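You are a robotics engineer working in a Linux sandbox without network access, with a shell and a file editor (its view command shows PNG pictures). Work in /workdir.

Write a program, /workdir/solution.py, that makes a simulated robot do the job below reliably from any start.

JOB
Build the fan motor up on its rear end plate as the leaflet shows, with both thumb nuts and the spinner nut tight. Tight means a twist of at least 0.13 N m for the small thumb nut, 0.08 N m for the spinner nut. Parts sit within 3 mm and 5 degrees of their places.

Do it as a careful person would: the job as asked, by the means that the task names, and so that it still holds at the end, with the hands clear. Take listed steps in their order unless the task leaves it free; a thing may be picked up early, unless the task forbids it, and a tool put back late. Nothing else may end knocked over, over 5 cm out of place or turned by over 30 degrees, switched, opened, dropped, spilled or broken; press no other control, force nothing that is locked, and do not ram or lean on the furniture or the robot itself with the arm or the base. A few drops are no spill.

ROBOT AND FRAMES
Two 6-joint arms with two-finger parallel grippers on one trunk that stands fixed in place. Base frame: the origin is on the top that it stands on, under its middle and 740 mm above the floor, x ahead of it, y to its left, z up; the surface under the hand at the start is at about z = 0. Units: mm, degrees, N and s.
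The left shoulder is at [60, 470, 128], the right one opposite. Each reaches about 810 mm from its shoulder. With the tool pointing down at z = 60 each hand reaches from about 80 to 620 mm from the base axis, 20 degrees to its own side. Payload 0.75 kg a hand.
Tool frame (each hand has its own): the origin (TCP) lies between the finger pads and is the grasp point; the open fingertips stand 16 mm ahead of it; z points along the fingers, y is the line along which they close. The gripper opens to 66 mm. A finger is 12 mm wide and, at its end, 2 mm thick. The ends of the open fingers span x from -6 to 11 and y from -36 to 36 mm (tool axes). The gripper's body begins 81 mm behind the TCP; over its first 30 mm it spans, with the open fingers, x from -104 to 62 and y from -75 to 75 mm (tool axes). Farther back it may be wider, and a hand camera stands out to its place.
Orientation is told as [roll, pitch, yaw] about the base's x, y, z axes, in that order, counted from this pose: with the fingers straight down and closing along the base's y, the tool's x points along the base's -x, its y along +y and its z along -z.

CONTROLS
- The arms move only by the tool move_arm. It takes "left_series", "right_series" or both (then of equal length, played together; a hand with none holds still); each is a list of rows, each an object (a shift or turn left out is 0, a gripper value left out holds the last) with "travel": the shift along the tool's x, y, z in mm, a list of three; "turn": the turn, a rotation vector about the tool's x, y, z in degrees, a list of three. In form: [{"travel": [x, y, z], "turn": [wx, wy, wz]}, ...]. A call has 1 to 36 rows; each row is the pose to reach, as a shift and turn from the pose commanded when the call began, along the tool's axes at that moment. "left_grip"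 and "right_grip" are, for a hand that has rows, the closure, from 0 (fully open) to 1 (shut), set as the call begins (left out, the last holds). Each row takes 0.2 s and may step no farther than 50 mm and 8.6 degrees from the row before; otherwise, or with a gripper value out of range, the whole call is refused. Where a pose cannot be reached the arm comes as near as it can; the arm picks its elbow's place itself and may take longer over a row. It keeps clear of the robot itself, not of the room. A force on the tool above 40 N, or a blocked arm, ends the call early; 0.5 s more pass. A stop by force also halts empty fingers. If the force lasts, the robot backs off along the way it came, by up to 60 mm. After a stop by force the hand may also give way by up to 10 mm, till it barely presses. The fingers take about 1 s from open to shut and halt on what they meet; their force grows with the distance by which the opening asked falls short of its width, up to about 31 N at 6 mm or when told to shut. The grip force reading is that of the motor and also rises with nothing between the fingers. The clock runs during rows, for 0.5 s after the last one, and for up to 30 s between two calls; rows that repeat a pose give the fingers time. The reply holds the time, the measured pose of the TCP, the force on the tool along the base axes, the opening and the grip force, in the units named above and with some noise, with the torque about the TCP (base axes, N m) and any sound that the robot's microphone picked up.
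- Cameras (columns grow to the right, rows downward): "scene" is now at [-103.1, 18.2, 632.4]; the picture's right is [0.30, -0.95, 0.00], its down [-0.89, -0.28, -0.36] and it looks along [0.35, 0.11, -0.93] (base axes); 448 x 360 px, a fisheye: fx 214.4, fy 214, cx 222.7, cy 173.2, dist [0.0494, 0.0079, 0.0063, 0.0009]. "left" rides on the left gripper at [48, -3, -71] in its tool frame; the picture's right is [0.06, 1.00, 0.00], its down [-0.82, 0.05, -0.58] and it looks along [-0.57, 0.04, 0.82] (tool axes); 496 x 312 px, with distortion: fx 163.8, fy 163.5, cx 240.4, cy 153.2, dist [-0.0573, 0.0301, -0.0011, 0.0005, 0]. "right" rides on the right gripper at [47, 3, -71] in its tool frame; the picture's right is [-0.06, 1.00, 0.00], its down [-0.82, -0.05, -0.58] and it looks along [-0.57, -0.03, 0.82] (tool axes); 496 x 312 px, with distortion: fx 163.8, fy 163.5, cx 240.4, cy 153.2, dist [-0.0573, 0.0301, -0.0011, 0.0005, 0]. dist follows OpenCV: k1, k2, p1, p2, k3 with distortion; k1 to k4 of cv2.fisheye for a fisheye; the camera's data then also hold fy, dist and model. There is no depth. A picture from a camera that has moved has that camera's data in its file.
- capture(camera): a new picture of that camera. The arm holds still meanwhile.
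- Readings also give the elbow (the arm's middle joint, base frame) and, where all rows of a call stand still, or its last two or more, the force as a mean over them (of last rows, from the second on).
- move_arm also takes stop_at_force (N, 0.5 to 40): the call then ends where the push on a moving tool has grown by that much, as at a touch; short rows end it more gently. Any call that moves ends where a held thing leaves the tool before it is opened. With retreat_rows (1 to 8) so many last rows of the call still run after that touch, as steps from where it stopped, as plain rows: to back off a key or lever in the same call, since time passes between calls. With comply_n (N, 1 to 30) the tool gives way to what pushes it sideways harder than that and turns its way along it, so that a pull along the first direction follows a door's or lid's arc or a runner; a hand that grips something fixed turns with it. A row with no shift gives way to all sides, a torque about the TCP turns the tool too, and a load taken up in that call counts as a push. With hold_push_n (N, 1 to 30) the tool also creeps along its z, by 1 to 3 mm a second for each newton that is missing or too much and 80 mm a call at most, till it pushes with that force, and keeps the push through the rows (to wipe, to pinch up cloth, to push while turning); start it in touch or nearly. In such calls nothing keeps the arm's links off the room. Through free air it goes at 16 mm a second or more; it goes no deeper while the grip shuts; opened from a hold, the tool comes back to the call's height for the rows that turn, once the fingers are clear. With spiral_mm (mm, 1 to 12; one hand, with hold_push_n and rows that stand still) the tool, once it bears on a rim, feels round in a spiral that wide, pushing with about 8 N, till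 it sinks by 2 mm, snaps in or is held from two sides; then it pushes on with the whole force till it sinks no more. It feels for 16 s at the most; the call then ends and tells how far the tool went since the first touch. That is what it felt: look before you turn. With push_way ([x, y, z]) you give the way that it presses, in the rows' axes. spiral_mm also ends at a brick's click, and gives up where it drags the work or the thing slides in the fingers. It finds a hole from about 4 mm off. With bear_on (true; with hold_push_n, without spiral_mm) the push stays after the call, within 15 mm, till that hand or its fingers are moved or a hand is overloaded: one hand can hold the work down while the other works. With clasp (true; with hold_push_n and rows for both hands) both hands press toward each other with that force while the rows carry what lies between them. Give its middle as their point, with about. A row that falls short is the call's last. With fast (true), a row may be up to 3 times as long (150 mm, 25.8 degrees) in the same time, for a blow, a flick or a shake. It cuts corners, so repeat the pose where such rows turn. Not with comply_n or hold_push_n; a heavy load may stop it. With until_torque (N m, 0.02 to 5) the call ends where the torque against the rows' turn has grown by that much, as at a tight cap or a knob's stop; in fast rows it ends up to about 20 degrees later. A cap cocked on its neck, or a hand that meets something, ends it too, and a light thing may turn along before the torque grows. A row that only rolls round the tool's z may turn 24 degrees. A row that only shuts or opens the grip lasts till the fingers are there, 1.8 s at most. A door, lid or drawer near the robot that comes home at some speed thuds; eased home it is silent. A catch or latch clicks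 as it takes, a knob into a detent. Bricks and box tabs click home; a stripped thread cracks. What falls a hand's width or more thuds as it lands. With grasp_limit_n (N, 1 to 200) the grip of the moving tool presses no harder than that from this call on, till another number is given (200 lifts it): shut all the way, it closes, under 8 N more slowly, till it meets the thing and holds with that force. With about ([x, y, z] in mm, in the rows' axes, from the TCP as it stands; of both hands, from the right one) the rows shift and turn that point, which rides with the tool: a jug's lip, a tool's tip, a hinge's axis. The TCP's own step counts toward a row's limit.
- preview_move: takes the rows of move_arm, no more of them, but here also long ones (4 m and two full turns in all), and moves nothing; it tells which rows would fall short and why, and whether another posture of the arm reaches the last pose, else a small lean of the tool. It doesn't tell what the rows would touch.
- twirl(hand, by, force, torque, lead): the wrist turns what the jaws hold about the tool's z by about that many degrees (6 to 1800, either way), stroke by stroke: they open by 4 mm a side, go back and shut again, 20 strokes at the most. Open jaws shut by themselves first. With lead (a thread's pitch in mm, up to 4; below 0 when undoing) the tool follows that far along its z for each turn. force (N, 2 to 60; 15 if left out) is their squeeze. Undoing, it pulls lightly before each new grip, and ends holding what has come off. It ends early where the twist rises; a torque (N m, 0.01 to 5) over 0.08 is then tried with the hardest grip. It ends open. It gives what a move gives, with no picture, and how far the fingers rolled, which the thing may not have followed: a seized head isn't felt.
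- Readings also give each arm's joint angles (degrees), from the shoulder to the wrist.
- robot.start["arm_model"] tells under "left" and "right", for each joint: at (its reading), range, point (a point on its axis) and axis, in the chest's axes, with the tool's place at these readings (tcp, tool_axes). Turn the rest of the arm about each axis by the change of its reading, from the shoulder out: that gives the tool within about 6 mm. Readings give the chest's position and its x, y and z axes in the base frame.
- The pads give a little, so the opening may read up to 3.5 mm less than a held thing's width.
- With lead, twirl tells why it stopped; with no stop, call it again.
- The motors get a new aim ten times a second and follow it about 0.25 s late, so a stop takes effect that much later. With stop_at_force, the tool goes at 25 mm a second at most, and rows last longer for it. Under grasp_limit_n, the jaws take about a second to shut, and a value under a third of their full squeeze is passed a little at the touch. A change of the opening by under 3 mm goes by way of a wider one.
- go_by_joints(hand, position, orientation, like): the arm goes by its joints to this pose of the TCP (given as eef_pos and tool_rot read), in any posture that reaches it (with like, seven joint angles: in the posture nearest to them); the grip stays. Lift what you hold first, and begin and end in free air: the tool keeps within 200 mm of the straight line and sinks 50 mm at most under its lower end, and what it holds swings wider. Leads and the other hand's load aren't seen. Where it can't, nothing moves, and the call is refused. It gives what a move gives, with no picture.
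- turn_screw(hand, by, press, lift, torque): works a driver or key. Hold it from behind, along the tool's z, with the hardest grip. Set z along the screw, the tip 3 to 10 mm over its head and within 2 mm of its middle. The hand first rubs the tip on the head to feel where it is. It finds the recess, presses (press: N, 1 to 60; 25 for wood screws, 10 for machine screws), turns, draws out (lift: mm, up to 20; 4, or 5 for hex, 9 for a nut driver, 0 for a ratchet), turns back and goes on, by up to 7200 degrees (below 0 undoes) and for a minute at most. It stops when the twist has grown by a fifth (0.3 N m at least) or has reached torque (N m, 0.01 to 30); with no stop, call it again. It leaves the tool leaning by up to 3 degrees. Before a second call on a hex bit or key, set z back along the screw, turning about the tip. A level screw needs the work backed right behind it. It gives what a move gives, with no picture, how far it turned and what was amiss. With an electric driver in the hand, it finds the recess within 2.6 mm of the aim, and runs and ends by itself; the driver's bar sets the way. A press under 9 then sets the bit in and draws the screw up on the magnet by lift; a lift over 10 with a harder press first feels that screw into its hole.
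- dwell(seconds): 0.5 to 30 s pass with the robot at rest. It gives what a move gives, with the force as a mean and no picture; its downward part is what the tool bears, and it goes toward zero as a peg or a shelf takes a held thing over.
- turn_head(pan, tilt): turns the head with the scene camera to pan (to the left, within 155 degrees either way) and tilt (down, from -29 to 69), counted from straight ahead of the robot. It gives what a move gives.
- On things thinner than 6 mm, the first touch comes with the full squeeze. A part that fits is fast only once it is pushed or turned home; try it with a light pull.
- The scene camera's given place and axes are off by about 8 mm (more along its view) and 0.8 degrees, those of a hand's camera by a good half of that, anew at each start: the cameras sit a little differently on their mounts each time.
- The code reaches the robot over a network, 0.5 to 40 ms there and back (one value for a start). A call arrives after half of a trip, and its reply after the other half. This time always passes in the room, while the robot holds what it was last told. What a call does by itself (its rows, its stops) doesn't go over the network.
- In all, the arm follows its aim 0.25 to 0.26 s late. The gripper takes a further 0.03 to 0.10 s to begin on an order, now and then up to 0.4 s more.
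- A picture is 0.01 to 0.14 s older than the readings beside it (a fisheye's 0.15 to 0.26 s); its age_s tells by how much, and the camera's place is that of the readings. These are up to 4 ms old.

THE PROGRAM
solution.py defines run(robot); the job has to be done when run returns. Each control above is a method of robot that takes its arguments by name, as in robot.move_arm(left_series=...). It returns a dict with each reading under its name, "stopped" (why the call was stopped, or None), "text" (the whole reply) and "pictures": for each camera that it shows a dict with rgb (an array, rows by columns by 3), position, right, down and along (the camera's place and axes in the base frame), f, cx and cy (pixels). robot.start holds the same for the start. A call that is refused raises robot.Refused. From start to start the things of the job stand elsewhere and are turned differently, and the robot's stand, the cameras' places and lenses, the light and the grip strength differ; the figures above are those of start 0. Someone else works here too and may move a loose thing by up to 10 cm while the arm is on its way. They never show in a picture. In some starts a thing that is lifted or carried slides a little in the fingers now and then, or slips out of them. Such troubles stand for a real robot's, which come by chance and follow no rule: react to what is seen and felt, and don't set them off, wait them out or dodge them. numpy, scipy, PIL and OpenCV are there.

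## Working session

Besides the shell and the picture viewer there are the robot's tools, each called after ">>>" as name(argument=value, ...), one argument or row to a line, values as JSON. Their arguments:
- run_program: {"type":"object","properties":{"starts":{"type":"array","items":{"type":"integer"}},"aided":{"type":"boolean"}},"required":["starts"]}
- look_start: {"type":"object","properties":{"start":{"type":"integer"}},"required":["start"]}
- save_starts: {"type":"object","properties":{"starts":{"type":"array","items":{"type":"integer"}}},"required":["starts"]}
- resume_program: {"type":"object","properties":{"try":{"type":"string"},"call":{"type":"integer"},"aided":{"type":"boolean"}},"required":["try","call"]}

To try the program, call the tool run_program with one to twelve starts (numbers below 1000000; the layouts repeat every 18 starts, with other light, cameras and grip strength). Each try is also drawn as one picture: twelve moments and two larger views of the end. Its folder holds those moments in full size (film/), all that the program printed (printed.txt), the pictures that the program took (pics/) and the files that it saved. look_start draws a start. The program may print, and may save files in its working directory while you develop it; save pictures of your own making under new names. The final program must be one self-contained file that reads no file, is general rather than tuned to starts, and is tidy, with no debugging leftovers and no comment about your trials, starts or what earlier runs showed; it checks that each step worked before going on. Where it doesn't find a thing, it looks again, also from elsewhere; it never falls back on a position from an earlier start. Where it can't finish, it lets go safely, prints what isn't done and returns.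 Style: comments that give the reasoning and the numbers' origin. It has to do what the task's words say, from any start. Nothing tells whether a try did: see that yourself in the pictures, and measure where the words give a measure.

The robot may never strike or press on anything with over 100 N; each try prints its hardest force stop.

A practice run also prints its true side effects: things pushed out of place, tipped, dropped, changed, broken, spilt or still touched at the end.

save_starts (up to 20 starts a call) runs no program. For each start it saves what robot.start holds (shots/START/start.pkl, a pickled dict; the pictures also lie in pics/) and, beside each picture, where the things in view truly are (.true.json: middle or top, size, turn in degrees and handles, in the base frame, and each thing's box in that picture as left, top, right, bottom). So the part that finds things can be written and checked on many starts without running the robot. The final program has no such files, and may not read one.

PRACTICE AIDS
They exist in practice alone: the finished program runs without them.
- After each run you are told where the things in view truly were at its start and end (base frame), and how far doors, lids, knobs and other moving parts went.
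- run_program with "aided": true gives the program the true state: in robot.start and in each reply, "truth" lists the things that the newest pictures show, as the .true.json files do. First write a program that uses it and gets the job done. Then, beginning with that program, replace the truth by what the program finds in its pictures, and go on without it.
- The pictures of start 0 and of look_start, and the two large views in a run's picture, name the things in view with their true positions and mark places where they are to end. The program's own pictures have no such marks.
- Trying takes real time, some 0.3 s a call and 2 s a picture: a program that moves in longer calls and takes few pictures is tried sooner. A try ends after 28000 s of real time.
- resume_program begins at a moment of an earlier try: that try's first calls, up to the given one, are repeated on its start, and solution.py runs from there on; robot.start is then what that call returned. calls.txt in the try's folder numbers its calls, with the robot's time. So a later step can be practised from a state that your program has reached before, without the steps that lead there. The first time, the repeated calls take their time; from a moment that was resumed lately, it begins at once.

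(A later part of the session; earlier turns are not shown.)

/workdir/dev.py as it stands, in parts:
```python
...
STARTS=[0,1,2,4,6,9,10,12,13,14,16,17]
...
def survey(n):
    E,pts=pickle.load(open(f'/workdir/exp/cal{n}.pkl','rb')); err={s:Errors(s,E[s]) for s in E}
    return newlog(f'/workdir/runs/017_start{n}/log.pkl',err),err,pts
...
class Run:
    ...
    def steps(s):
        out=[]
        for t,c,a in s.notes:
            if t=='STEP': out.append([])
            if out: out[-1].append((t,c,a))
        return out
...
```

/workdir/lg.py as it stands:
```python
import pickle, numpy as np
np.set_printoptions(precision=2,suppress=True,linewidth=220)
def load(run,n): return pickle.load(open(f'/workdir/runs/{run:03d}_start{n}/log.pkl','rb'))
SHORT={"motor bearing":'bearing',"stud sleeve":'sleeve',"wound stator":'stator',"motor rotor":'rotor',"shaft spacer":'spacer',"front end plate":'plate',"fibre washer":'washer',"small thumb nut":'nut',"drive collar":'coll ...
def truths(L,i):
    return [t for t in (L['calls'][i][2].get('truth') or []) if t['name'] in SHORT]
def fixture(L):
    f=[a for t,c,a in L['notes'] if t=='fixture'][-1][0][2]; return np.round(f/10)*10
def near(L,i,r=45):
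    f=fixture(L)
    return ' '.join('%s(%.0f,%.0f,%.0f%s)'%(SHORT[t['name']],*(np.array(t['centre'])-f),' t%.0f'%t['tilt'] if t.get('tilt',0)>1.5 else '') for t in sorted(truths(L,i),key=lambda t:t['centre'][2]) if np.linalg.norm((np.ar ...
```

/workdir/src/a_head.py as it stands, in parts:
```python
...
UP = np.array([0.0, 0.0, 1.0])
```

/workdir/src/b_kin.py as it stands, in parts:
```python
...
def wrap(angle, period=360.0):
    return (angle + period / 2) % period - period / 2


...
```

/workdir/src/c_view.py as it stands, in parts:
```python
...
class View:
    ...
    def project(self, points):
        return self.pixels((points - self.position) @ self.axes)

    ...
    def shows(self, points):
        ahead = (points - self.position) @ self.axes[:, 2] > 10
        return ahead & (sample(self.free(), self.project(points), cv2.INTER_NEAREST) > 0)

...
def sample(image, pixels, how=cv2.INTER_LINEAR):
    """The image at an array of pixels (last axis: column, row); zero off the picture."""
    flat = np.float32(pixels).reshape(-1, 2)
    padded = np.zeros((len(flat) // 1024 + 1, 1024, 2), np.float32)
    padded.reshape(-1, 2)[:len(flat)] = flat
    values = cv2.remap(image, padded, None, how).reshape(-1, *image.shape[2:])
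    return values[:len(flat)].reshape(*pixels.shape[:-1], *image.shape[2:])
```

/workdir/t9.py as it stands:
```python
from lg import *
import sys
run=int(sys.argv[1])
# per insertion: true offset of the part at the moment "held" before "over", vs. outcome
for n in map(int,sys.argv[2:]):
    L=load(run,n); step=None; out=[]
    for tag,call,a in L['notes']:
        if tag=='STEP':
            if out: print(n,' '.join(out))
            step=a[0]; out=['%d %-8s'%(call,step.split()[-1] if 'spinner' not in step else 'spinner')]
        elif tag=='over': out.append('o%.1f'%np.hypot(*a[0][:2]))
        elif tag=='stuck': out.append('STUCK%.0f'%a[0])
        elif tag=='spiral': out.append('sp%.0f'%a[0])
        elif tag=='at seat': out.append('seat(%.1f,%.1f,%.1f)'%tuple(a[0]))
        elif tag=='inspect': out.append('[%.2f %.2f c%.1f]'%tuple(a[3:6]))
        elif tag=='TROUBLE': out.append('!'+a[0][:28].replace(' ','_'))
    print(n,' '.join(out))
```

```bash
cd /workdir && cat > t16.py <<'E'
from dev import *
run=int(sys.argv[1])
for n in map(int,sys.argv[2:]):
    R=Run(run,n)
    def nut(i,name):
        tip=R.tip(i)[0]
        ts=[t for t in R.calls[i][2].get('truth') or [] if t['name']==name and np.linalg.norm(np.array(t['centre'])[:2]-tip[:2])<15]
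        return ts[0] if ts else None
    for st in R.steps():
        if 'nut' not in st[0][2][0]: continue
        name='spinner nut' if 'spinner' in st[0][2][0] else 'small thumb nut'
        print('start',n,st[0][1],name,near(R.L,st[0][1]))
        line=''; last=None
        for t,c,a in st:
            if t=='stroke':
                x=nut(c,name)
                if x: line+=' %d:%d/%s/%.2f'%(a[0],x['centre'][2],'?' if last is None else int(-wrap(x['yaw']-last+60)+60) if name[1]=='m' else int((last-x['yaw']+30)%360-30),a[1]); last=x['yaw']
                else: line+=' %d:-'%a[0]; last=None
            if t=='tighten':
                x=nut(c,name); print(line); line=''
                if x: print('    T',c,'turned',None if last is None else int(-wrap(x['yaw']-last)),'z',x['centre'][2],'twist %.2f %.2f %.2f'%(np.mean(a[1][:5]),np.mean(a[1][5:-5]) if len(a[1])>10 else 0,np.mean(a[1][-5:])),len(a[1])); last=x['yaw']
            if t=='TROUBLE': print(line,'!',a[0]); line=''
E
python t16.py 23 8 2 | cut -c1-900
```

```text
start 8 466 small thumb nut stator(0,0,26) sleeve(-23,23,44) rotor(0,0,55) plate(0,0,56) washer(-23,23,58) washer(23,-23,58)
 0:102/?/0.11 1:102/59/0.07 2:102/60/0.06 3:101/59/0.08 4:101/60/0.11 5:101/60/0.12 6:101/59/0.08 7:101/61/0.07 8:101/59/0.07 9:100/60/0.09 10:100/60/0.06 11:100/59/0.11 12:100/60/0.11 13:100/60/0.07 14:100/59/0.07 15:99/59/0.12 16:99/60/0.08 17:99/59/0.08 18:99/60/0.11 19:99/60/0.10 20:99/59/0.13 21:98/59/0.10 22:98/61/0.09 23:98/60/0.06 24:98/59/0.09 25:98/60/0.11 26:98/59/0.06 27:97/60/0.06 28:97/60/0.07 29:97/59/0.04 30:97/61/0.10 31:97/59/0.11 32:97/60/0.08 33:96/59/0.10 34:96/59/0.16 35:96/12/-0.15
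    T 665 turned 12 z 96.0 twist 0.10 0.12 0.10 17
 36:96/0/-0.19
    T 707 turned 5 z 96.0 twist 0.11 0.13 0.13 17
 37:96/0/-0.16
    T 748 turned 4 z 96.0 twist 0.14 0.13 0.14 17
start 8 761 small thumb nut stator(0,0,26) rotor(0,0,55) plate(0,0,56) washer(-23,23,58) nut(23,-23,66)
 0:102/?/0.09 1:102/59/0.12 2:102/59/0.04 3:101/59/0.10 4:101/59/0.10 5:101/60/0.09 6:101/60/0.05 7:101/59/0.14 8:101/59/0.06 9:100/59/0.13 10:100/60/0.05 11:100/60/0.11 12:100/59/0.12 13:100/60/0.08 14:100/59/0.08 15:99/60/0.07 16:99/60/0.09 17:99/59/0.07 18:99/59/0.09 19:99/60/0.10 20:99/60/0.10 21:98/60/0.08 22:98/59/0.14 23:98/61/0.09 24:98/59/0.08 25:98/60/0.11 26:98/59/0.07 27:97/60/0.10 28:97/59/0.11 29:97/60/0.04 30:97/60/0.09 31:97/59/0.12 32:97/60/0.08 33:96/60/0.11 34:96/59/0.07 35:96/20/-0.14
    T 960 turned 8 z 96.0 twist 0.13 0.11 0.11 17
 36:96/0/-0.17
    T 1000 turned 5 z 96.0 twist 0.14 0.10 0.08 17
 37:96/0/-0.13
    T 1040 turned 4 z 96.0 twist 0.13 0.16 0.13 17
 38:96/0/-0.16
    T 1081 turned 3 z 96.0 twist 0.13 0.17 0.11 17
start 8 1203 spinner nut stator(0,0,26) sleeve(-23,23,44) rotor(0,0,55) plate(0,0,56) nut(-23,23,66) collar(0,0,84) impeller(0,-1,100)
 0:157/?/0.09 1:157/285/0.04 2:156/287/0.07 3:155/287/0.09 4:154/287/0.07 5:154/287/0.11 6:153/288/0.08 7:153/287/0.08 8:153/287/0.09 9:153/287/0.10 10:153/288/0.14 11:153/286/0.09 12:153/288/0.08 13:153/286/0.09 14:153/288/0.05 15:153/287/0.09 16:153/287/0.02 17:153/288/0.10 18:153/287/0.05 19:153/287/0.07 20:153/287/0.09 21:153/287/0.09 22:153/287/0.05 23:153/287/0.10 24:153/287/0.08 25:153/287/0.11 26:153/288/0.07 27:153/287/0.06 28:153/287/0.10 29:153/287/0.07 30:153/288/0.08 31:153/287/0.06 32:153/287/0.11 33:153/288/0.11 ! the spinner nut does not get tight
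 0:153/282/0.04 ! the spinner nut is not between the fingers
 0:153/291/0.07 1:153/286/0.10 2:153/287/0.09 3:153/288/0.06 4:153/287/0.03 5:153/288/0.06 6:153/287/0.09 7:153/287/0.07 8:153/287/0.11 9:153/288/0.09 10:153/287/0.06 11:153/287/0.06 12:153/287/0.09 13:153/288/0.06 14:153/287/0.07 15:153/287/0.10 16:153/288/0.09 17:153/287/0.07 18:153/287/0.06 19:153/287/0.10 20:153/287/0.11 21:153/288/0.10 22:153/287/0.07 23:153/287/0.09 24:153/287/0.08 25:153/287/0.04 26:153/288/0.07 27:153/287/0.06 28:153/287/0.07 29:153/288/0.05 30:153/287/0.09 31:153/287/0.11 32:153/288/0.06 33:153/287/0.10 ! the spinner nut does not get tight
 0:153/288/0.07 1:153/287/0.05 2:153/288/0.08 3:153/287/0.05 4:153/287/0.06 5:153/287/0.11 6:153/288/0.08 7:153/287/0.05 8:153/287/0.08 9:153/288/0.13 10:153/286/0.10 11:153/288/0.05 12:153/287/0.07 13:153/287/0.04 14:153/287/0.03 15:153/288/0.10 16:153/287/0.06 17:153/287/0.09 18:153/287/0.08 19:153/288/0.08 20:153/287/0.07 21:153/287/0.08 22:153/287/0.10 23:153/287/0.12 24:153/288/0.08 25:153/287/0.07 26:153/287/0.05 27:153/288/0.08 28:153/287/0.10 29:153/287/0.06 30:153/287/0.08 31:153/287/0.08 32:153/288/0.08 33:153/287/0.08 ! the spinner nut does not get tight
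 0:153/284/0.11 1:153/288/0.09 2:153/287/0.06 3:153/287/0.08 4:153/288/0.09 5:153/287/0.02 6:153/287/0.08 7:153/287/0.04 8:153/288/0.07 9:153/287/0.10 10:153/287/0.11 11:153/287/0.07 12:153/288/0.04 13:153/287/0.09 14:153/288/0.10 15:153/287/0.06 16:153/288/0.08 17:153/287/0.09 18:153/287/0.09 19:153/287/0.08 20:153/288/0.11 21:153/287/0.09 22:153/288/0.11 23:153/287/0.07 24:153/287/0.06 25:153/288/0.05 26:153/288/0.06 27:153/287/0.08 28:153/287/0.09 29:153/287/0.07 30:153/287/0.05 31:153/288/0.10 32:153/287/0.08 33:153/286/0.06 ! the spinner nut does not get tight
 0:153/285/0.09 ! the spinner nut is not between the fingers
start 2 547 small thumb nut bearing(0,0,4) sleeve(-23,23,8) sleeve(23,-23,8) stator(0,0,26) spacer(0,0,43) sleeve(-23,23,44) sleeve(23,-23,44) bearing(0,0,53) rotor(0,0,55) plate(0,0,56) washer(23,-23,58) washer(-23,23,58)
 0:102/?/0.06 1:102/59/0.06 2:102/60/0.08 3:101/57/0.04 4:101/59/0.07 5:101/59/0.09 6:101/59/0.09 7:101/59/0.08 8:101/60/0.07 9:100/60/0.09 10:100/60/0.10 11:100/60/0.10 12:100/60/0.06 13:100/59/0.09 14:100/61/0.07 15:99/60/0.08 16:99/59/0.09 17:99/61/0.06 18:99/59/0.05 19:99/59/0.10 20:99/60/0.08 21:98/59/0.11 22:98/59/0.09 23:98/60/0.09 24:98/59/0.08 25:98/59/0.11 26:98/59/0.06 27:97/59/0.08 28:97/60/0.07 29:97/60/0.07 30:97/59/0.11 31:97/59/0.10 32:97/60/0.07 33:96/59/0.08 34:96/60/0.09 35:96/20/0.10 36:96/1/0.10 37:96/1/0.11 38:96/1/-0.16
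    T 775 turned 11 z 96.0 twist 0.07 0.07 0.11 17
 39:96/1/0.15 40:96/0/-0.13
    T 819 turned 4 z 96.0 twist 0.09 0.12 0.10 17
 41:96/0/0.13 42:96/0/0.12 43:96/0/-0.18
    T 871 turned 2 z 96.0 twist 0.10 0.12 0.11 17
start 2 883 small thumb nut bearing(0,0,4) stator(0,0,26) rotor(0,0,55) plate(0,0,56) washer(-23,23,58) nut(23,-23,66)
 0:102/?/0.08 1:102/59/0.07 2:102/59/0.08 3:101/60/0.10 4:101/59/0.15 5:101/60/0.08 6:101/59/0.09 7:101/60/0.09 8:101/59/0.09 9:100/58/0.10 10:100/59/0.07 11:100/61/0.05 12:100/59/0.08 13:100/60/0.10 14:100/60/0.10 15:99/60/0.11 16:99/59/0.03 17:99/60/0.13 18:99/59/0.09 19:99/59/0.08 20:99/60/0.07 21:98/59/0.05 22:98/60/0.07 23:98/60/0.08 24:98/59/0.04 25:98/60/0.11 26:98/59/0.10 27:97/60/0.05 28:97/59/0.07 29:97/60/0.09 30:97/59/0.07 31:97/60/0.08 32:97/60/0.08 33:96/59/0.08 34:96/60/0.07 35:96/18/0.16 36:96/1/0.13 37:96/1/0.11 38:96/1/0.11 39:96/1/0.10 40:96/1/0.14 41:96/1/0.13 42:96/0/0.12 43:96/1/-0.15
    T 1116 turned 4 z 96.0 twist 0.07 0.08 0.07 17
 44:96/1/0.02
    T 1157 turned 3 z 96.0 twist 0.13 0.10 0.11 17
 45:96/0/0.16 46:96/1/0.16 47:96/0/0.13 48:96/0/-0.15
    T 1209 turned 2 z 96.0 twist 0.10 0.09 0.09 17
 49:96/0/-0.15
    T 1251 turned 2 z 96.0 twist 0.11 0.08 0.08 17
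start 2 1376 spinner nut bearing(0,0,4) stator(0,0,26) rotor(0,0,55) plate(0,0,56) nut(23,-23,66) impeller(0,0,90)
 0:157/?/0.08 1:158/286/0.04 2:158/287/0.10 3:158/288/0.08 4:157/287/0.06 5:157/287/0.05 6:158/288/0.07 7:158/287/0.06 8:158/287/0.10 9:158/288/0.09 10:157/287/0.05 11:157/287/0.07 12:157/287/0.06 13:158/287/0.07 14:157/287/0.07 15:157/287/0.08 16:157/288/0.07 17:157/287/0.04 18:157/287/0.03 19:157/288/0.07 20:157/288/0.04 21:157/286/0.09 22:157/287/0.07 23:157/288/0.10 24:157/287/0.09 25:157/288/0.05 26:157/287/0.00 27:157/288/0.09 28:157/287/0.09 29:157/287/0.07 30:157/287/0.04 31:157/287/0.10 32:157/289/0.12 33:157/287/0.06 ! the spinner nut does not get tight
 0:156/288/0.06 1:156/287/0.08 2:156/287/0.10 3:156/288/0.08 4:156/288/0.10 5:156/288/0.04 6:156/287/0.06 7:156/287/0.05 8:156/288/0.04 9:156/288/0.08 10:156/287/0.08 11:156/288/0.08 12:156/287/0.06 13:156/287/0.06 14:156/288/0.08 15:156/287/0.08 16:156/288/0.10 17:156/288/0.09 18:156/288/0.05 19:156/287/0.10 20:156/287/0.10 21:156/288/0.09 22:156/288/0.07 23:156/287/0.03 24:156/288/0.06 25:156/287/0.06 26:156/288/0.04 27:155/287/0.11 28:156/287/0.06 29:155/288/0.08 30:156/286/0.04 31:156/288/0.07 32:155/287/0.08 33:156/288/0.04 ! the spinner nut does not get tight
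 0:155/288/0.08 1:155/288/0.07 2:155/287/0.04 3:155/288/0.05 4:155/286/0.08 5:155/288/0.08 6:155/287/0.06 7:155/287/0.04 8:155/288/0.05 9:155/288/0.07 10:155/288/0.05 11:155/287/0.05 12:155/287/0.07 13:155/288/0.08 14:155/287/0.07 15:155/289/0.07 16:155/287/0.09 17:155/287/0.07 18:155/288/0.08 19:155/287/0.08 20:155/288/0.09 21:154/287/0.04 22:155/287/0.08 23:155/288/0.07 24:155/287/0.06 25:155/287/0.03 26:155/288/0.05 27:155/287/0.09 28:155/288/0.10 29:155/288/0.08 30:154/287/0.02 31:155/288/0.05 32:155/287/0.05 33:155/288/0.08 ! the spinner nut does not get tight
 0:154/285/0.06 ! the spinner nut is not between the fingers
 0:153/289/0.07 1:153/287/0.10 2:153/287/0.07 3:153/287/0.07 4:153/288/0.05 5:154/287/0.09 6:153/289/0.06 7:153/288/0.08 8:153/287/0.07 9:153/287/0.06 10:153/287/0.09 11:153/288/0.04 12:153/287/0.10 13:153/288/0.06 14:153/288/0.04 15:153/287/0.07 16:153/288/0.08 17:153/287/0.11 18:153/287/0.08 19:153/287/0.09 20:154/288/0.07 21:153/287/0.04 22:154/287/0.11 23:153/288/0.07 24:153/288/0.06 25:153/287/0.03 26:154/287/0.07 27:153/288/0.08 28:153/287/0.07 29:153/287/0.13 30:153/288/0.08 31:154/287/0.08 32:153/287/0.07 33:153/287/0.07 ! the spinner nut does not get tight
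 0:153/284/0.07 ! the spinner nut is not between the fingers
```

```bash
cd /workdir && cat > t17.py <<'E'
from dev import *
run=int(sys.argv[1])
for n in map(int,sys.argv[2:]):
    R=Run(run,n)
    st=[s for s in R.steps() if 'spinner' in s[0][2][0]][0]
    k=0
    for t,c,a in st:
        if t in('stroke','blocker','blocked','tighten','started'):
            k+=1
            if k>22: break
            T={}
            for i in range(c-2,c+1):
                for x in R.calls[i][2].get('truth') or []:
                    if x['name'] in SHORT and np.linalg.norm(np.array(x['centre'])[:2]-R.true[:2])<15 and x['centre'][2]>80: T[SHORT[x['name']]]=(x['centre'][2],x['yaw'],x['tilt'])
            print(n,c,t,T,R.calls[c][2].get('right_force'))
E
python t17.py 23 0 8 | cut -c1-250
```

```text
0 1755 started {'rotor': (84.0, 102.0, 1), 'plate': (89.0, -90.0, 11), 'collar': (114.0, -156.0, 1), 'impeller': (130.0, -93.0, 1), 'spinner': (158.0, 143.0, 1)} None
0 1763 blocker {'rotor': (84.0, 101.0, 1), 'plate': (89.0, -90.0, 11), 'collar': (114.0, -156.0, 2), 'impeller': (130.0, -94.0, 2), 'spinner': (158.0, 143.0, 1)} None
0 1765 blocked {'rotor': (84.0, 101.0, 1), 'plate': (89.0, -90.0, 11), 'impeller': (130.0, -94.0, 2), 'spinner': (158.0, 143.0, 1), 'collar': (114.0, -156.0, 2)} None
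0 1772 stroke {'rotor': (84.0, 100.0, 1), 'plate': (89.0, -90.0, 11), 'collar': (114.0, -156.0, 2), 'impeller': (130.0, -93.0, 2), 'spinner': (157.0, -143.0, 1)} None
0 1782 stroke {'rotor': (84.0, 99.0, 1), 'plate': (89.0, -90.0, 11), 'collar': (114.0, -157.0, 2), 'impeller': (130.0, -93.0, 2), 'spinner': (156.0, -71.0, 1)} None
0 1789 stroke {'rotor': (84.0, 99.0, 1), 'plate': (89.0, -90.0, 11), 'collar': (114.0, -157.0, 1), 'impeller': (130.0, -93.0, 1), 'spinner': (156.0, 1.0, 1)} None
0 1794 stroke {'rotor': (84.0, 98.0, 1), 'plate': (89.0, -90.0, 11), 'collar': (114.0, -158.0, 2), 'impeller': (130.0, -94.0, 2), 'spinner': (155.0, 74.0, 1)} None
0 1800 stroke {'rotor': (84.0, 97.0, 1), 'plate': (89.0, -90.0, 11), 'collar': (114.0, -158.0, 1), 'impeller': (130.0, -94.0, 1), 'spinner': (154.0, 147.0, 1)} None
0 1805 stroke {'rotor': (84.0, 96.0, 1), 'plate': (89.0, -90.0, 11), 'collar': (114.0, -159.0, 1), 'impeller': (130.0, -94.0, 1), 'spinner': (153.0, -140.0, 1)} None
0 1810 stroke {'rotor': (84.0, 95.0, 1), 'plate': (89.0, -90.0, 11), 'collar': (114.0, -159.0, 2), 'impeller': (130.0, -93.0, 2), 'spinner': (153.0, 72.0, 1)} None
0 1866 tighten {'rotor': (84.0, 37.0, 1), 'plate': (89.0, -90.0, 11), 'collar': (114.0, -175.0, 1), 'impeller': (130.0, -94.0, 1), 'spinner': (153.0, 5.0, 1)} None
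8 1226 started {'rotor': (85.0, 82.0, 1), 'plate': (86.0, -91.0, 0), 'collar': (114.0, -23.0, 0), 'impeller': (130.0, -36.0, 0), 'spinner': (158.0, -39.0, 1)} None
8 1233 blocker {'rotor': (85.0, 82.0, 0), 'plate': (86.0, -91.0, 0), 'collar': (114.0, -22.0, 1), 'impeller': (130.0, -35.0, 1), 'spinner': (158.0, -38.0, 0)} None
8 1235 blocked {'rotor': (85.0, 82.0, 0), 'plate': (86.0, -91.0, 0), 'collar': (114.0, -22.0, 1), 'impeller': (130.0, -35.0, 1), 'spinner': (158.0, -38.0, 0)} None
8 1242 stroke {'rotor': (85.0, 72.0, 1), 'plate': (86.0, -91.0, 0), 'collar': (114.0, -28.0, 0), 'impeller': (130.0, -40.0, 0), 'spinner': (157.0, 35.0, 0)} None
8 1249 stroke {'rotor': (85.0, 24.0, 1), 'plate': (86.0, -91.0, 0), 'collar': (114.0, -44.0, 0), 'impeller': (130.0, -39.0, 0), 'spinner': (157.0, 110.0, 1)} None
8 1255 stroke {'rotor': (85.0, -18.0, 1), 'plate': (86.0, -91.0, 0), 'collar': (114.0, -60.0, 1), 'impeller': (130.0, -39.0, 1), 'spinner': (156.0, -177.0, 1)} None
8 1261 stroke {'rotor': (85.0, -31.0, 0), 'plate': (86.0, -91.0, 0), 'collar': (114.0, -63.0, 0), 'impeller': (130.0, -40.0, 0), 'spinner': (155.0, -104.0, 0)} None
8 1267 stroke {'rotor': (85.0, -50.0, 1), 'plate': (86.0, -91.0, 0), 'collar': (114.0, -72.0, 1), 'impeller': (130.0, -39.0, 1), 'spinner': (154.0, -31.0, 1)} None
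8 1272 stroke {'rotor': (85.0, -87.0, 1), 'plate': (86.0, -91.0, 0), 'collar': (114.0, -85.0, 0), 'impeller': (130.0, -39.0, 0), 'spinner': (154.0, 42.0, 1)} None
8 1278 stroke {'rotor': (85.0, -126.0, 1), 'plate': (86.0, -91.0, 0), 'collar': (114.0, -101.0, 1), 'impeller': (130.0, -40.0, 1), 'spinner': (153.0, 114.0, 1)} None
8 1283 stroke {'rotor': (85.0, 5.0, 1), 'plate': (86.0, -91.0, 0), 'collar': (114.0, 138.0, 1), 'impeller': (130.0, -39.0, 1), 'spinner': (153.0, -173.0, 1)} None
8 1288 stroke {'rotor': (85.0, 79.0, 0), 'plate': (86.0, -91.0, 0), 'collar': (114.0, 0.0, 0), 'impeller': (130.0, -40.0, 0), 'spinner': (153.0, -100.0, 0)} None
8 1293 stroke {'rotor': (85.0, 152.0, 1), 'plate': (86.0, -91.0, 0), 'collar': (114.0, -128.0, 0), 'impeller': (130.0, -40.0, 0), 'spinner': (153.0, -27.0, 1)} None
8 1302 stroke {'rotor': (85.0, -135.0, 0), 'plate': (86.0, -91.0, 0), 'collar': (114.0, 91.0, 1), 'impeller': (130.0, -40.0, 1), 'spinner': (153.0, 45.0, 0)} None
8 1309 stroke {'rotor': (85.0, -62.0, 0), 'plate': (86.0, -91.0, 0), 'collar': (114.0, -49.0, 0), 'impeller': (130.0, -40.0, 0), 'spinner': (153.0, 119.0, 0)} None
8 1314 stroke {'rotor': (85.0, 11.0, 1), 'plate': (86.0, -91.0, 0), 'collar': (114.0, 163.0, 1), 'impeller': (130.0, -40.0, 1), 'spinner': (153.0, -169.0, 1)} None
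8 1319 stroke {'rotor': (85.0, 84.0, 0), 'plate': (86.0, -91.0, 0), 'collar': (114.0, 14.0, 0), 'impeller': (130.0, -40.0, 0), 'spinner': (153.0, -95.0, 0)} None
8 1324 stroke {'rotor': (85.0, 157.0, 1), 'plate': (86.0, -91.0, 0), 'collar': (114.0, -124.0, 0), 'impeller': (130.0, -40.0, 0), 'spinner': (153.0, -23.0, 1)} None
8 1329 stroke {'rotor': (85.0, -130.0, 0), 'plate': (86.0, -91.0, 0), 'collar': (114.0, 101.0, 0), 'impeller': (130.0, -40.0, 0), 'spinner': (153.0, 50.0, 0)} None
8 1334 stroke {'rotor': (85.0, -57.0, 0), 'plate': (86.0, -91.0, 0), 'collar': (114.0, -23.0, 0), 'impeller': (130.0, -40.0, 0), 'spinner': (153.0, 123.0, 0)} None
8 1339 stroke {'rotor': (85.0, 15.0, 0), 'plate': (86.0, -91.0, 0), 'collar': (114.0, -156.0, 0), 'impeller': (130.0, -40.0, 0), 'spinner': (153.0, -165.0, 0)} None
8 1344 stroke {'rotor': (85.0, 88.0, 1), 'plate': (86.0, -91.0, 0), 'collar': (114.0, 72.0, 0), 'impeller': (130.0, -40.0, 0), 'spinner': (153.0, -92.0, 1)} None
```

```bash
cd /workdir && ls v | head -100; ls pics | head; ls exp; cat shots/0/pics/000_scene.true.json 2>/dev/null | head -c 1500
```

```text
a.png
all.png
all0.png
all1.png
b.png
maps.png
r0.png
s1.png
arm1.py
ba1.pkl
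base.py
cal0.pkl
cal1.pkl
cal10.pkl
cal12.pkl
cal13.pkl
cal14.pkl
cal16.pkl
cal17.pkl
cal2.pkl
cal4.pkl
cal6.pkl
cal9.pkl
cand0.pkl
cand1.pkl
cand10.pkl
cand12.pkl
cand13.pkl
cand14.pkl
cand16.pkl
cand17.pkl
cand2.pkl
cand4.pkl
cand6.pkl
cand9.pkl
common.py
err1.pkl
fk0.pkl
fk1.pkl
fk10.pkl
fk12.pkl
fk13.pkl
fk14.pkl
fk16.pkl
fk17.pkl
fk2.pkl
fk4.pkl
fk6.pkl
fk9.pkl
found0.pkl
found1.pkl
found10.pkl
found12.pkl
found13.pkl
found2.pkl
found4.pkl
found6.pkl
found9.pkl
log.py
manip.py
short.py
survey.py
t.py
{"time_s": 0.0, "things": [{"name": "motor bearing", "centre": [121.0, 87.0, 21.0], "size": [22.0, 22.0, 7.0], "yaw": -92.0, "tilt": 0, "foot_top_z": [17.0, 24.0]}, {"name": "motor bearing", "centre": [123.0, 141.0, 21.0], "size": [22.0, 22.0, 7.0], "yaw": -92.0, "tilt": 0, "foot_top_z": [17.0, 24.0]}, {"name": "stud sleeve", "centre": [184.0, 20.0, 8.0], "size": [12.0, 12.0, 16.0], "yaw": 19.0, "tilt": 0, "foot_top_z": [0.0, 16.0]}, {"name": "stud sleeve", "centre": [172.0, 82.0, 8.0], "size": [12.0, 12.0, 16.0], "yaw": 125.0, "tilt": 0, "foot_top_z": [0.0, 16.0]}, {"name": "stud sleeve", "centre": [158.0, -55.0, 8.0], "size": [12.0, 12.0, 16.0], "yaw": -5.0, "tilt": 0, "foot_top_z": [0.0, 16.0]}, {"name": "stud sleeve", "centre": [267.0, 443.0, 8.0], "size": [12.0, 12.0, 16.0], "yaw": -149.0, "tilt": 0, "foot_top_z": [0.0, 16.0]}, {"name": "wound stator", "centre": [425.0, 357.0, 18.0], "size": [58.0, 58.0, 36.0], "yaw": 90.0, "tilt": 0, "foot_top_z": [0.0, 36.0], "box": [173, 79, 193, 96]}, {"name": "motor rotor", "centre": [343.0, -190.0, 64.0], "size": [30.0, 30.0, 127.0], "yaw": 70.0, "tilt": 0, "foot_top_z": [0.0, 127.0], "box": [316, 122, 335, 145]}, {"name": "shaft spacer", "centre": [216.0, 44.0, 7.0], "size": [14.0, 14.0, 13.0], "yaw": -60.0, "tilt": 0, "foot_top_z":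 [0.0, 13.0]}, {"name": "front end plate", "centre": [374.0, 105.0, 9.0], "size": [58.0, 58.0, 9.0], "yaw": -38.0, "tilt": 7, "foot_top_z": [0.0, 19.0], "box": [231, 106, 253, 118]}, {"name": "fibre was
```

```bash
cd /workdir && cat > t18.py <<'E'
from dev import *
# the leaflet, from the left-hand views that show it largest, rectified on its own plane
best=[]
for n in STARTS:
    V,err,pts=survey(n)
    tall=pts[(pts[:,2]>40)&(pts[:,0]>380)&(pts[:,1]>-150)]
    print(n,len(tall),tall.min(0),tall.max(0))
E
python t18.py
```

```text
0 275 [ 514.42 -133.61   40.74] [625.22 255.63 203.71]
1 231 [521.02 -71.02  40.28] [610.64 317.12 197.94]
2 223 [ 519.15 -149.76   43.96] [621.9  191.18 197.32]
4 182 [ 526.04 -144.96   40.12] [625.73 188.12 198.69]
6 238 [ 516.46 -112.72   42.82] [627.41 281.09 200.54]
9 261 [ 540.97 -119.88   45.05] [638.61 266.67 205.44]
10 263 [ 515.47 -136.49   43.38] [628.   250.51 204.39]
12 239 [ 471.69 -149.8    40.37] [575.85 202.34 200.45]
13 231 [457.88 -79.44  40.02] [569.68 315.77 202.33]
14 188 [ 474.18 -149.99   41.31] [566.42 177.65 178.31]
16 290 [ 496.27 -120.89   40.21] [604.68 291.96 216.4 ]
17 201 [501.56 -50.98  40.74] [608.51 349.22 207.55]
```

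View /workdir/start0/pics/000_scene.png

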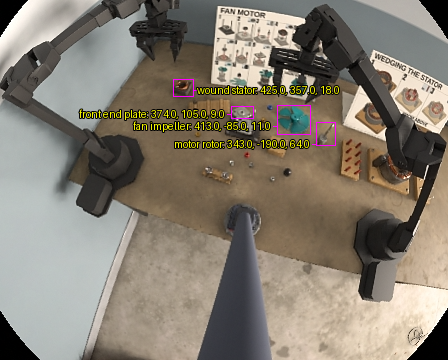

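```bash
cd /workdir && cat > t18.py <<'E'
from dev import *
n=int(sys.argv[1])
V,err,pts=survey(n)
tall=pts[(pts[:,2]>40)&(pts[:,0]>380)&(pts[:,1]>-120)]
for _ in range(5):
    c=tall.mean(0); u,s,vt=np.linalg.svd(tall-c); d=(tall-c)@vt[2]; tall=tall[abs(d)<max(2*d.std(),0.5)]
N=vt[2]*np.sign(-vt[2][0]); right=np.cross(UP,N); right/=np.linalg.norm(right); up=np.cross(N,right)
print(c,N,right,up,((tall-c)@right).min(),((tall-c)@right).max())
res=0.3
a=np.arange(-220,220,res); b=np.arange(130,-130,-res)
P=c+a[None,:,None]*right+b[:,None,None]*up
acc=np.zeros(P.shape); W=np.zeros(P.shape[:2])+1e-12
for v in V:
    sh=v.shows(P.reshape(-1,3)).reshape(P.shape[:2])
    d=P-v.position; r=np.linalg.norm(d,axis=2); cosa=abs(d@N)/r; ax=(d@v.axes[:,2])/r
    w=sh*(np.sqrt(cosa)*100/r/np.maximum(ax,.3))**8
    acc+=sample(np.float32(v.rgb),v.project(P),cv2.INTER_CUBIC)*w[...,None]; W+=w
Image.fromarray(np.uint8(np.clip(acc/W[...,None],0,255))).save('v/a.png')
E
python t18.py 13; ls runs | head -20
```

```text
[510.02 122.48 111.95] [-0.86 -0.07  0.5 ] [ 0.08 -1.    0.  ] [0.5  0.04 0.86] -195.46182440105605 201.75408112354685
002_start1
003_start1
004_start1
005_start1
005_start2
005_start5
006_start1
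007_start1
008_start1
009_start1
010_start1
011_start1
012_start1
013_start1
014_start1
015_start1
016_start1
017_start0
017_start1
017_start10
```

View /workdir/v/a.png

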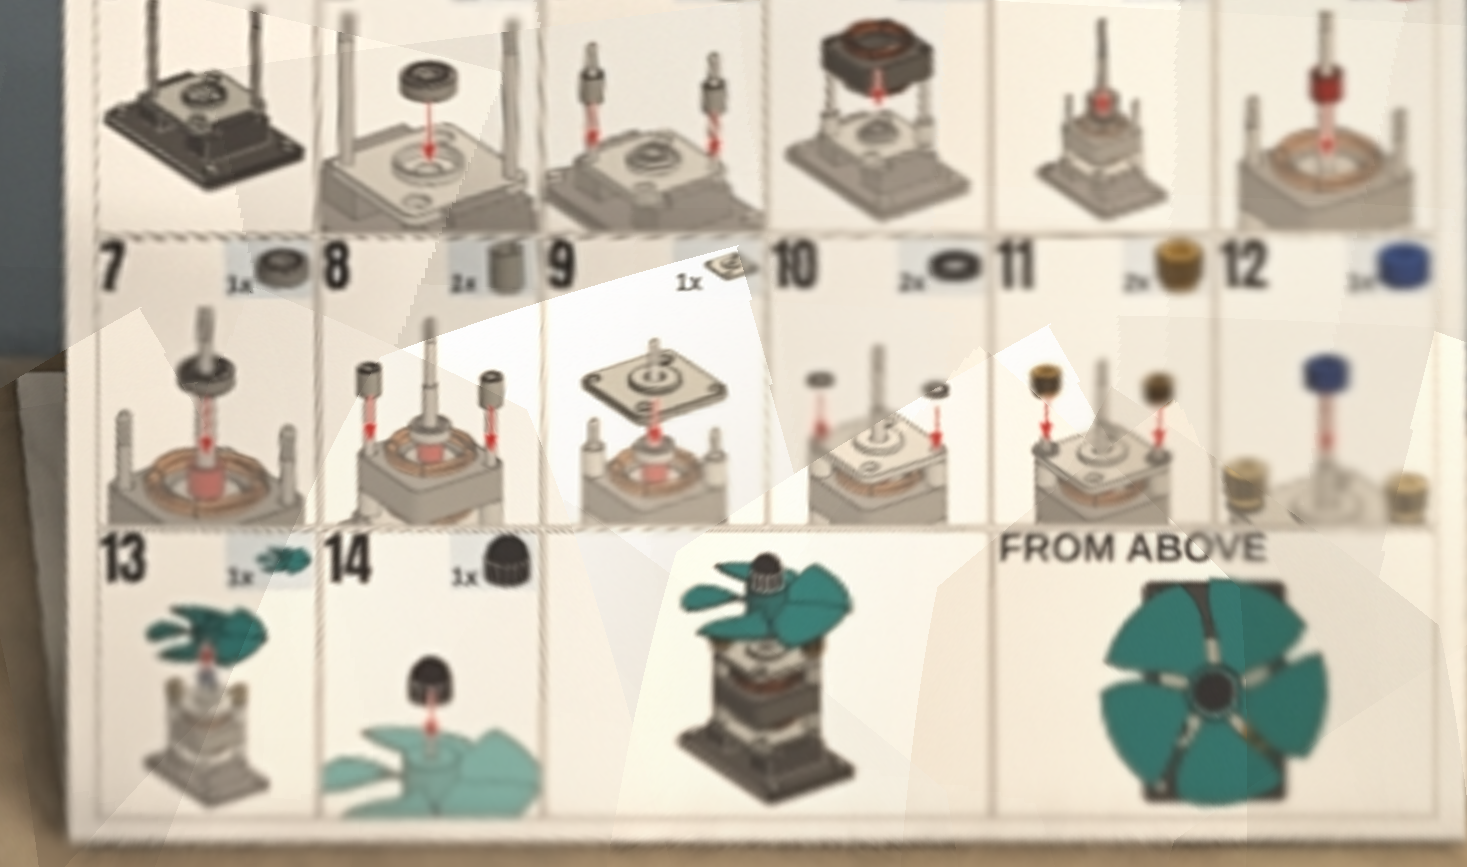

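```bash
cd /workdir && python t9.py 23 0 2 5 6 8 16 | cut -c1-210; grep -h "said" runs/023_start*/log.txt | grep -v "^\." | cut -c1-160 | sed 's/^[0-9]* [0-9]*s//' | sort | uniq -c | sort -rn | head
```

```text
0 90 bearing  o0.2 seat(-0.1,0.2,0.6) [0.73 0.60 c1.0]
0 160 sleeve   o0.4 seat(0.2,-0.4,-0.4) [0.61 0.65 c0.7]
0 183 sleeve   o0.3 seat(0.1,-0.2,-0.5) [0.53 0.49 c0.6]
0 206 stator   !the_stator_is_not_held_right o0.1 STUCK38 sp-1 seat(0.3,-0.5,-0.8) [0.56 0.56 c0.5]
0 295 rotor    o0.6 seat(0.4,-1.9,-0.5) [0.56 0.49 c0.5]
0 350 spacer   o0.1 seat(0.9,-1.3,-1.4) [0.56 0.50 c1.1]
0 374 bearing  o0.2 STUCK67 sp62 STUCK62 sp-3 seat(9.1,-8.9,-2.4) [0.43 0.33 c4.9]
0 401 sleeve   o0.4 seat(0.4,-0.6,-0.7) [0.53 0.63 c0.7]
0 427 sleeve   o0.5 seat(0.0,-0.2,-0.5) [0.67 0.81 c0.8]
0 452 plate    o0.6 o0.7 STUCK15 sp6 STUCK6 sp3 !the_left_hand_fell_short_of_ o0.3 o0.5 STUCK6 sp4 STUCK4 sp3 o0.8 o0.6 STUCK7 sp5 STUCK5 sp3 o0.7 o0.6 STUCK6 sp4 STUCK4 sp2 seat(-1.0,0.6,2.2) [0.63 0.76 c0.8]
0 563 washer   o0.7 STUCK3 sp2 seat(0.5,0.0,4.0) [0.77 0.86 c1.9]
0 587 washer   o0.3 STUCK7 sp2 seat(0.3,1.1,3.5) [0.45 0.43 c2.4]
0 616 nut      o0.4 seat(0.7,0.0,5.2) [0.58 0.57 c2.3]
0 1359 nut      o0.5 seat(0.3,0.9,5.4) [0.64 0.70 c2.2]
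0 1653 collar   o0.4 STUCK37 sp-1 seat(2.0,-0.4,-0.8) [0.74 0.67 c0.9]
0 1683 impeller o0.4 STUCK28 sp-2 seat(2.7,-0.4,-1.7) [0.53 0.62 c2.9]
0 1731 spinner  o0.3 seat(-0.3,0.9,5.6) [0.60 0.41 c7.9]
2 90 bearing  o0.6 STUCK3 sp2 seat(0.8,0.4,2.0) [0.71 0.47 c1.9]
2 116 sleeve   !a_sleeve_was_not_where_it_ha o0.4 seat(1.1,-0.4,-0.5) [0.63 0.70 c0.8]
2 189 sleeve   o0.4 seat(0.8,-0.1,-1.5) [0.53 0.36 c0.7]
2 219 stator   o1.0 seat(0.6,0.2,-1.1) [0.51 0.54 c1.4]
2 274 rotor    o0.1 seat(0.4,-0.8,-0.3) [0.64 0.44 c0.4]
2 299 spacer   o0.1 seat(-0.1,-0.4,-0.6) [0.78 0.58 c1.3]
2 326 bearing  o0.3 seat(1.5,-2.0,-1.0) [0.75 0.67 c0.7]
2 350 sleeve   o0.5 seat(1.4,-0.9,-0.7) [0.60 0.73 c0.8]
2 374 sleeve   o0.3 seat(0.3,-0.2,-2.0) [0.55 0.57 c0.8]
2 400 plate    o0.5 o1.3 seat(0.4,0.3,0.2) [0.66 0.78 c1.8]
2 431 washer   o0.6 STUCK9 sp3 STUCK3 sp3 o0.3 STUCK9 sp3 STUCK3 sp3 o0.6 STUCK9 sp3 STUCK3 sp3 !the_washer_would_not_go_into o0.6 STUCK9 sp2 seat(0.9,-0.1,3.1) [0.70 0.79 c1.4]
2 521 washer   o0.5 STUCK7 sp-3 seat(0.2,0.1,-1.5) [0.57 0.69 c1.9]
2 547 nut      o0.1 seat(0.7,0.3,4.9) [0.66 0.74 c3.1]
2 883 nut      o0.6 seat(0.2,0.7,4.5) [0.71 0.78 c2.1]
2 1260 collar   o0.5 STUCK37 sp37 STUCK37 sp32 o0.6 STUCK32 sp26 STUCK26 sp-13 seat(-6.4,2.5,-13.0) [0.37 0.30 c3.2]
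2 1324 impeller o0.4 STUCK29 sp-10 seat(1.5,-0.7,-9.8) [0.45 0.44 c3.2]
2 1376 spinner  o0.3 seat(-0.0,0.3,6.2) !the_spinner_nut_does_not_get [0.62 0.65 c3.7] !the_spinner_nut_does_not_get [0.63 0.68 c3.5] !the_spinner_nut_does_not_get [0.59 0.64 c3.6] !the_spinner_nut_is_not_betwe
5 90 bearing  o0.5 seat(0.5,-0.4,2.5) [0.68 0.38 c0.5]
5 118 sleeve   o0.5 seat(0.7,-0.5,-0.4) [0.62 0.79 c1.0]
5 149 sleeve   o0.5 seat(-0.1,0.0,-0.5) [0.58 0.33 c0.9]
5 199 stator   o0.5 seat(0.4,-0.6,-0.4) [0.61 0.61 c0.3]
5 225 rotor    o1.5 seat(1.5,-2.2,-0.5) [0.58 0.43 c0.9]
5 272 spacer   o0.5 seat(-0.4,0.8,-0.2) [0.68 0.64 c1.0]
5 297 bearing  o0.4 STUCK69 sp69 STUCK69 sp67 o0.3 STUCK67 sp65 STUCK65 sp31 o1.5 STUCK66 sp65 STUCK24 sp-2 seat(-9.4,6.3,-2.0) [0.51 0.32 c1.4]
5 352 sleeve   o0.5 seat(1.2,-0.0,-0.8) [0.52 0.58 c1.1]
5 380 sleeve   o0.2 STUCK14 sp14 STUCK14 sp14 o1.0 STUCK14 sp14 STUCK14 sp14 o0.4 STUCK14 sp14 STUCK14 sp14 !the_sleeve_would_not_go_into o0.5 STUCK14 sp14 STUCK14 sp14 o0.4 STUCK30 sp14 STUCK15 sp14 o0.9 STUCK
6 90 bearing  o1.1 STUCK3 sp1 seat(1.1,-0.8,1.0) [0.77 0.58 c1.9]
6 189 sleeve   o0.5 seat(0.5,-1.2,-0.5) [0.63 0.64 c0.9]
6 218 sleeve   o0.5 seat(0.2,-0.0,-0.8) [0.55 0.49 c0.8]
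6 246 stator   o1.5 seat(0.1,-0.6,-0.7) [0.62 0.55 c0.2]
6 274 rotor    o0.6 seat(0.3,-1.8,-1.6) [0.65 0.55 c0.7]
6 300 spacer   o0.7 seat(0.0,-1.0,-0.7) [0.75 0.75 c1.2]
6 328 bearing  o0.4 seat(1.8,-2.4,-1.1) [0.81 0.78 c1.9]
6 358 sleeve   o0.4 seat(0.8,-1.3,-0.8) [0.55 0.63 c1.1]
6 386 sleeve   !stopped_in_row_12_(left_hand [0.42 0.50 c2.1] [0.42 0.39 c1.6]
6 426 plate    o0.4 o1.0 seat(0.3,0.1,-0.6) [0.66 0.80 c1.2]
6 458 washer   o1.3 STUCK10 sp3 STUCK3 sp0 seat(-6.0,5.8,1.7) [0.38 0.33 c3.1]
6 492 washer   o0.9 seat(-0.1,0.3,-1.5) [0.51 0.56 c2.1]
6 519 nut      o0.6 seat(-0.8,-0.1,7.0) !the_thumb_nut_is_not_between [0.26 0.23 c3.2] !a_blue_collar_was_not_where_ o0.4 seat(1.0,0.1,4.4) [0.62 0.68 c2.8]
6 1033 nut      !no_thumb_nut_is_to_be_seen !the_thumb_nut_did_not_show_f !no_thumb_nut_is_to_be_seen !no_thumb_nut_is_to_be_seen !no_thumb_nut_is_to_be_seen !no_thumb_nut_is_to_be_seen
8 90 bearing  o0.6 seat(0.2,0.1,1.6) [0.77 0.54 c1.4]
8 115 sleeve   o0.5 seat(0.4,-0.6,0.7) [0.56 0.74 c1.0]
8 140 sleeve   o0.6 STUCK67 sp11 seat(0.9,-0.4,-0.5) [0.60 0.51 c0.7]
8 170 stator   o0.7 seat(0.3,0.6,0.2) [0.51 0.52 c1.5]
8 197 rotor    o0.5 seat(0.2,-0.6,0.4) [0.63 0.46 c0.3]
8 220 spacer   o0.7 STUCK83 sp33 seat(2.0,-1.4,1.6) [0.73 0.67 c1.4]
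8 258 bearing  o0.3 STUCK65 sp33 STUCK27 sp1 seat(0.6,-1.3,1.0) [0.77 0.73 c1.2]
8 289 sleeve   o0.6 seat(1.2,-0.8,-1.2) [0.65 0.70 c0.6]
8 314 sleeve   o0.5 STUCK35 sp3 STUCK3 sp3 !the_left_hand_fell_short_of_ o0.5 seat(0.5,0.3,-0.2) [0.58 0.67 c0.7]
8 374 plate    o0.4 o0.7 STUCK3 sp2 seat(0.6,-0.2,1.9) [0.75 0.82 c0.6]
8 409 washer   o1.4 seat(0.6,0.5,2.1) [0.70 0.82 c1.7]
8 437 washer   o0.6 STUCK12 sp1 seat(0.3,1.0,2.7) [0.59 0.51 c2.7]
8 466 nut      o0.5 seat(1.3,0.6,5.4) [0.71 0.86 c3.0]
8 761 nut      o0.6 seat(0.1,0.8,7.4) [0.67 0.73 c2.2]
8 1090 collar   o0.6 STUCK36 sp36 STUCK36 sp36 o0.6 STUCK36 sp-1 seat(3.3,-1.5,-1.4) [0.78 0.82 c1.0]
8 1152 impeller o0.4 seat(2.0,-0.4,-0.9) [0.66 0.85 c3.0]
8 1203 spinner  o0.9 seat(0.6,-0.3,5.2) !the_spinner_nut_does_not_get [0.58 0.58 c3.9] !the_spinner_nut_is_not_betwe [0.65 0.66 c4.3] !the_spinner_nut_does_not_get [0.59 0.61 c4.0] !the_spinner_nut_does_not_get
16 90 bearing  o0.7 seat(0.3,-0.3,1.9) [0.74 0.52 c1.4]
16 157 sleeve   o1.1 seat(1.0,-0.7,-0.9) [0.63 0.79 c0.5]
16 186 sleeve   o0.7 seat(-0.3,-0.4,-0.0) [0.52 0.38 c0.9]
16 214 stator   o0.7 seat(-0.0,-0.4,-0.2) [0.59 0.57 c0.7]
16 244 rotor    o0.2 seat(1.3,-1.1,-1.1) [0.62 0.41 c0.3]
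16 271 spacer   o0.1 seat(0.4,-0.9,-1.0) [0.69 0.65 c0.9]
16 297 bearing  o0.5 seat(-0.1,-0.7,-0.8) [0.75 0.73 c1.4]
16 326 sleeve   o0.2 seat(0.7,-1.3,-1.4) [0.55 0.65 c0.5]
16 353 sleeve   o0.6 seat(0.3,-0.1,-0.5) [0.70 0.73 c0.1]
16 382 plate    o0.7 o0.5 seat(-0.3,0.1,0.9) [0.65 0.76 c1.3]
16 414 washer   o0.3 seat(0.7,-0.3,3.1) [0.77 0.79 c1.4]
16 442 washer   o0.6 STUCK8 sp-0 seat(0.7,0.7,1.4) [0.63 0.55 c2.2]
16 470 nut      o0.6 seat(0.7,0.1,5.4) [0.65 0.72 c2.8]
16 842 nut      o1.0 STUCK5 sp1 seat(4.9,3.5,7.2) !the_thumb_nut_is_not_between [0.36 0.35 c3.6] !the_thumb_nut_is_not_between [0.36 0.33 c3.7] !the_thumb_nut_is_not_between [0.34 0.26 c3.7] !the_thumb_nut_is_n
      2  said heard: thud, thud
      1  said heard: thud | hardest press of base, trunk or arm so far: 45 N
      1  said heard: thud | hardest press of base, trunk or arm so far: 36 N
```

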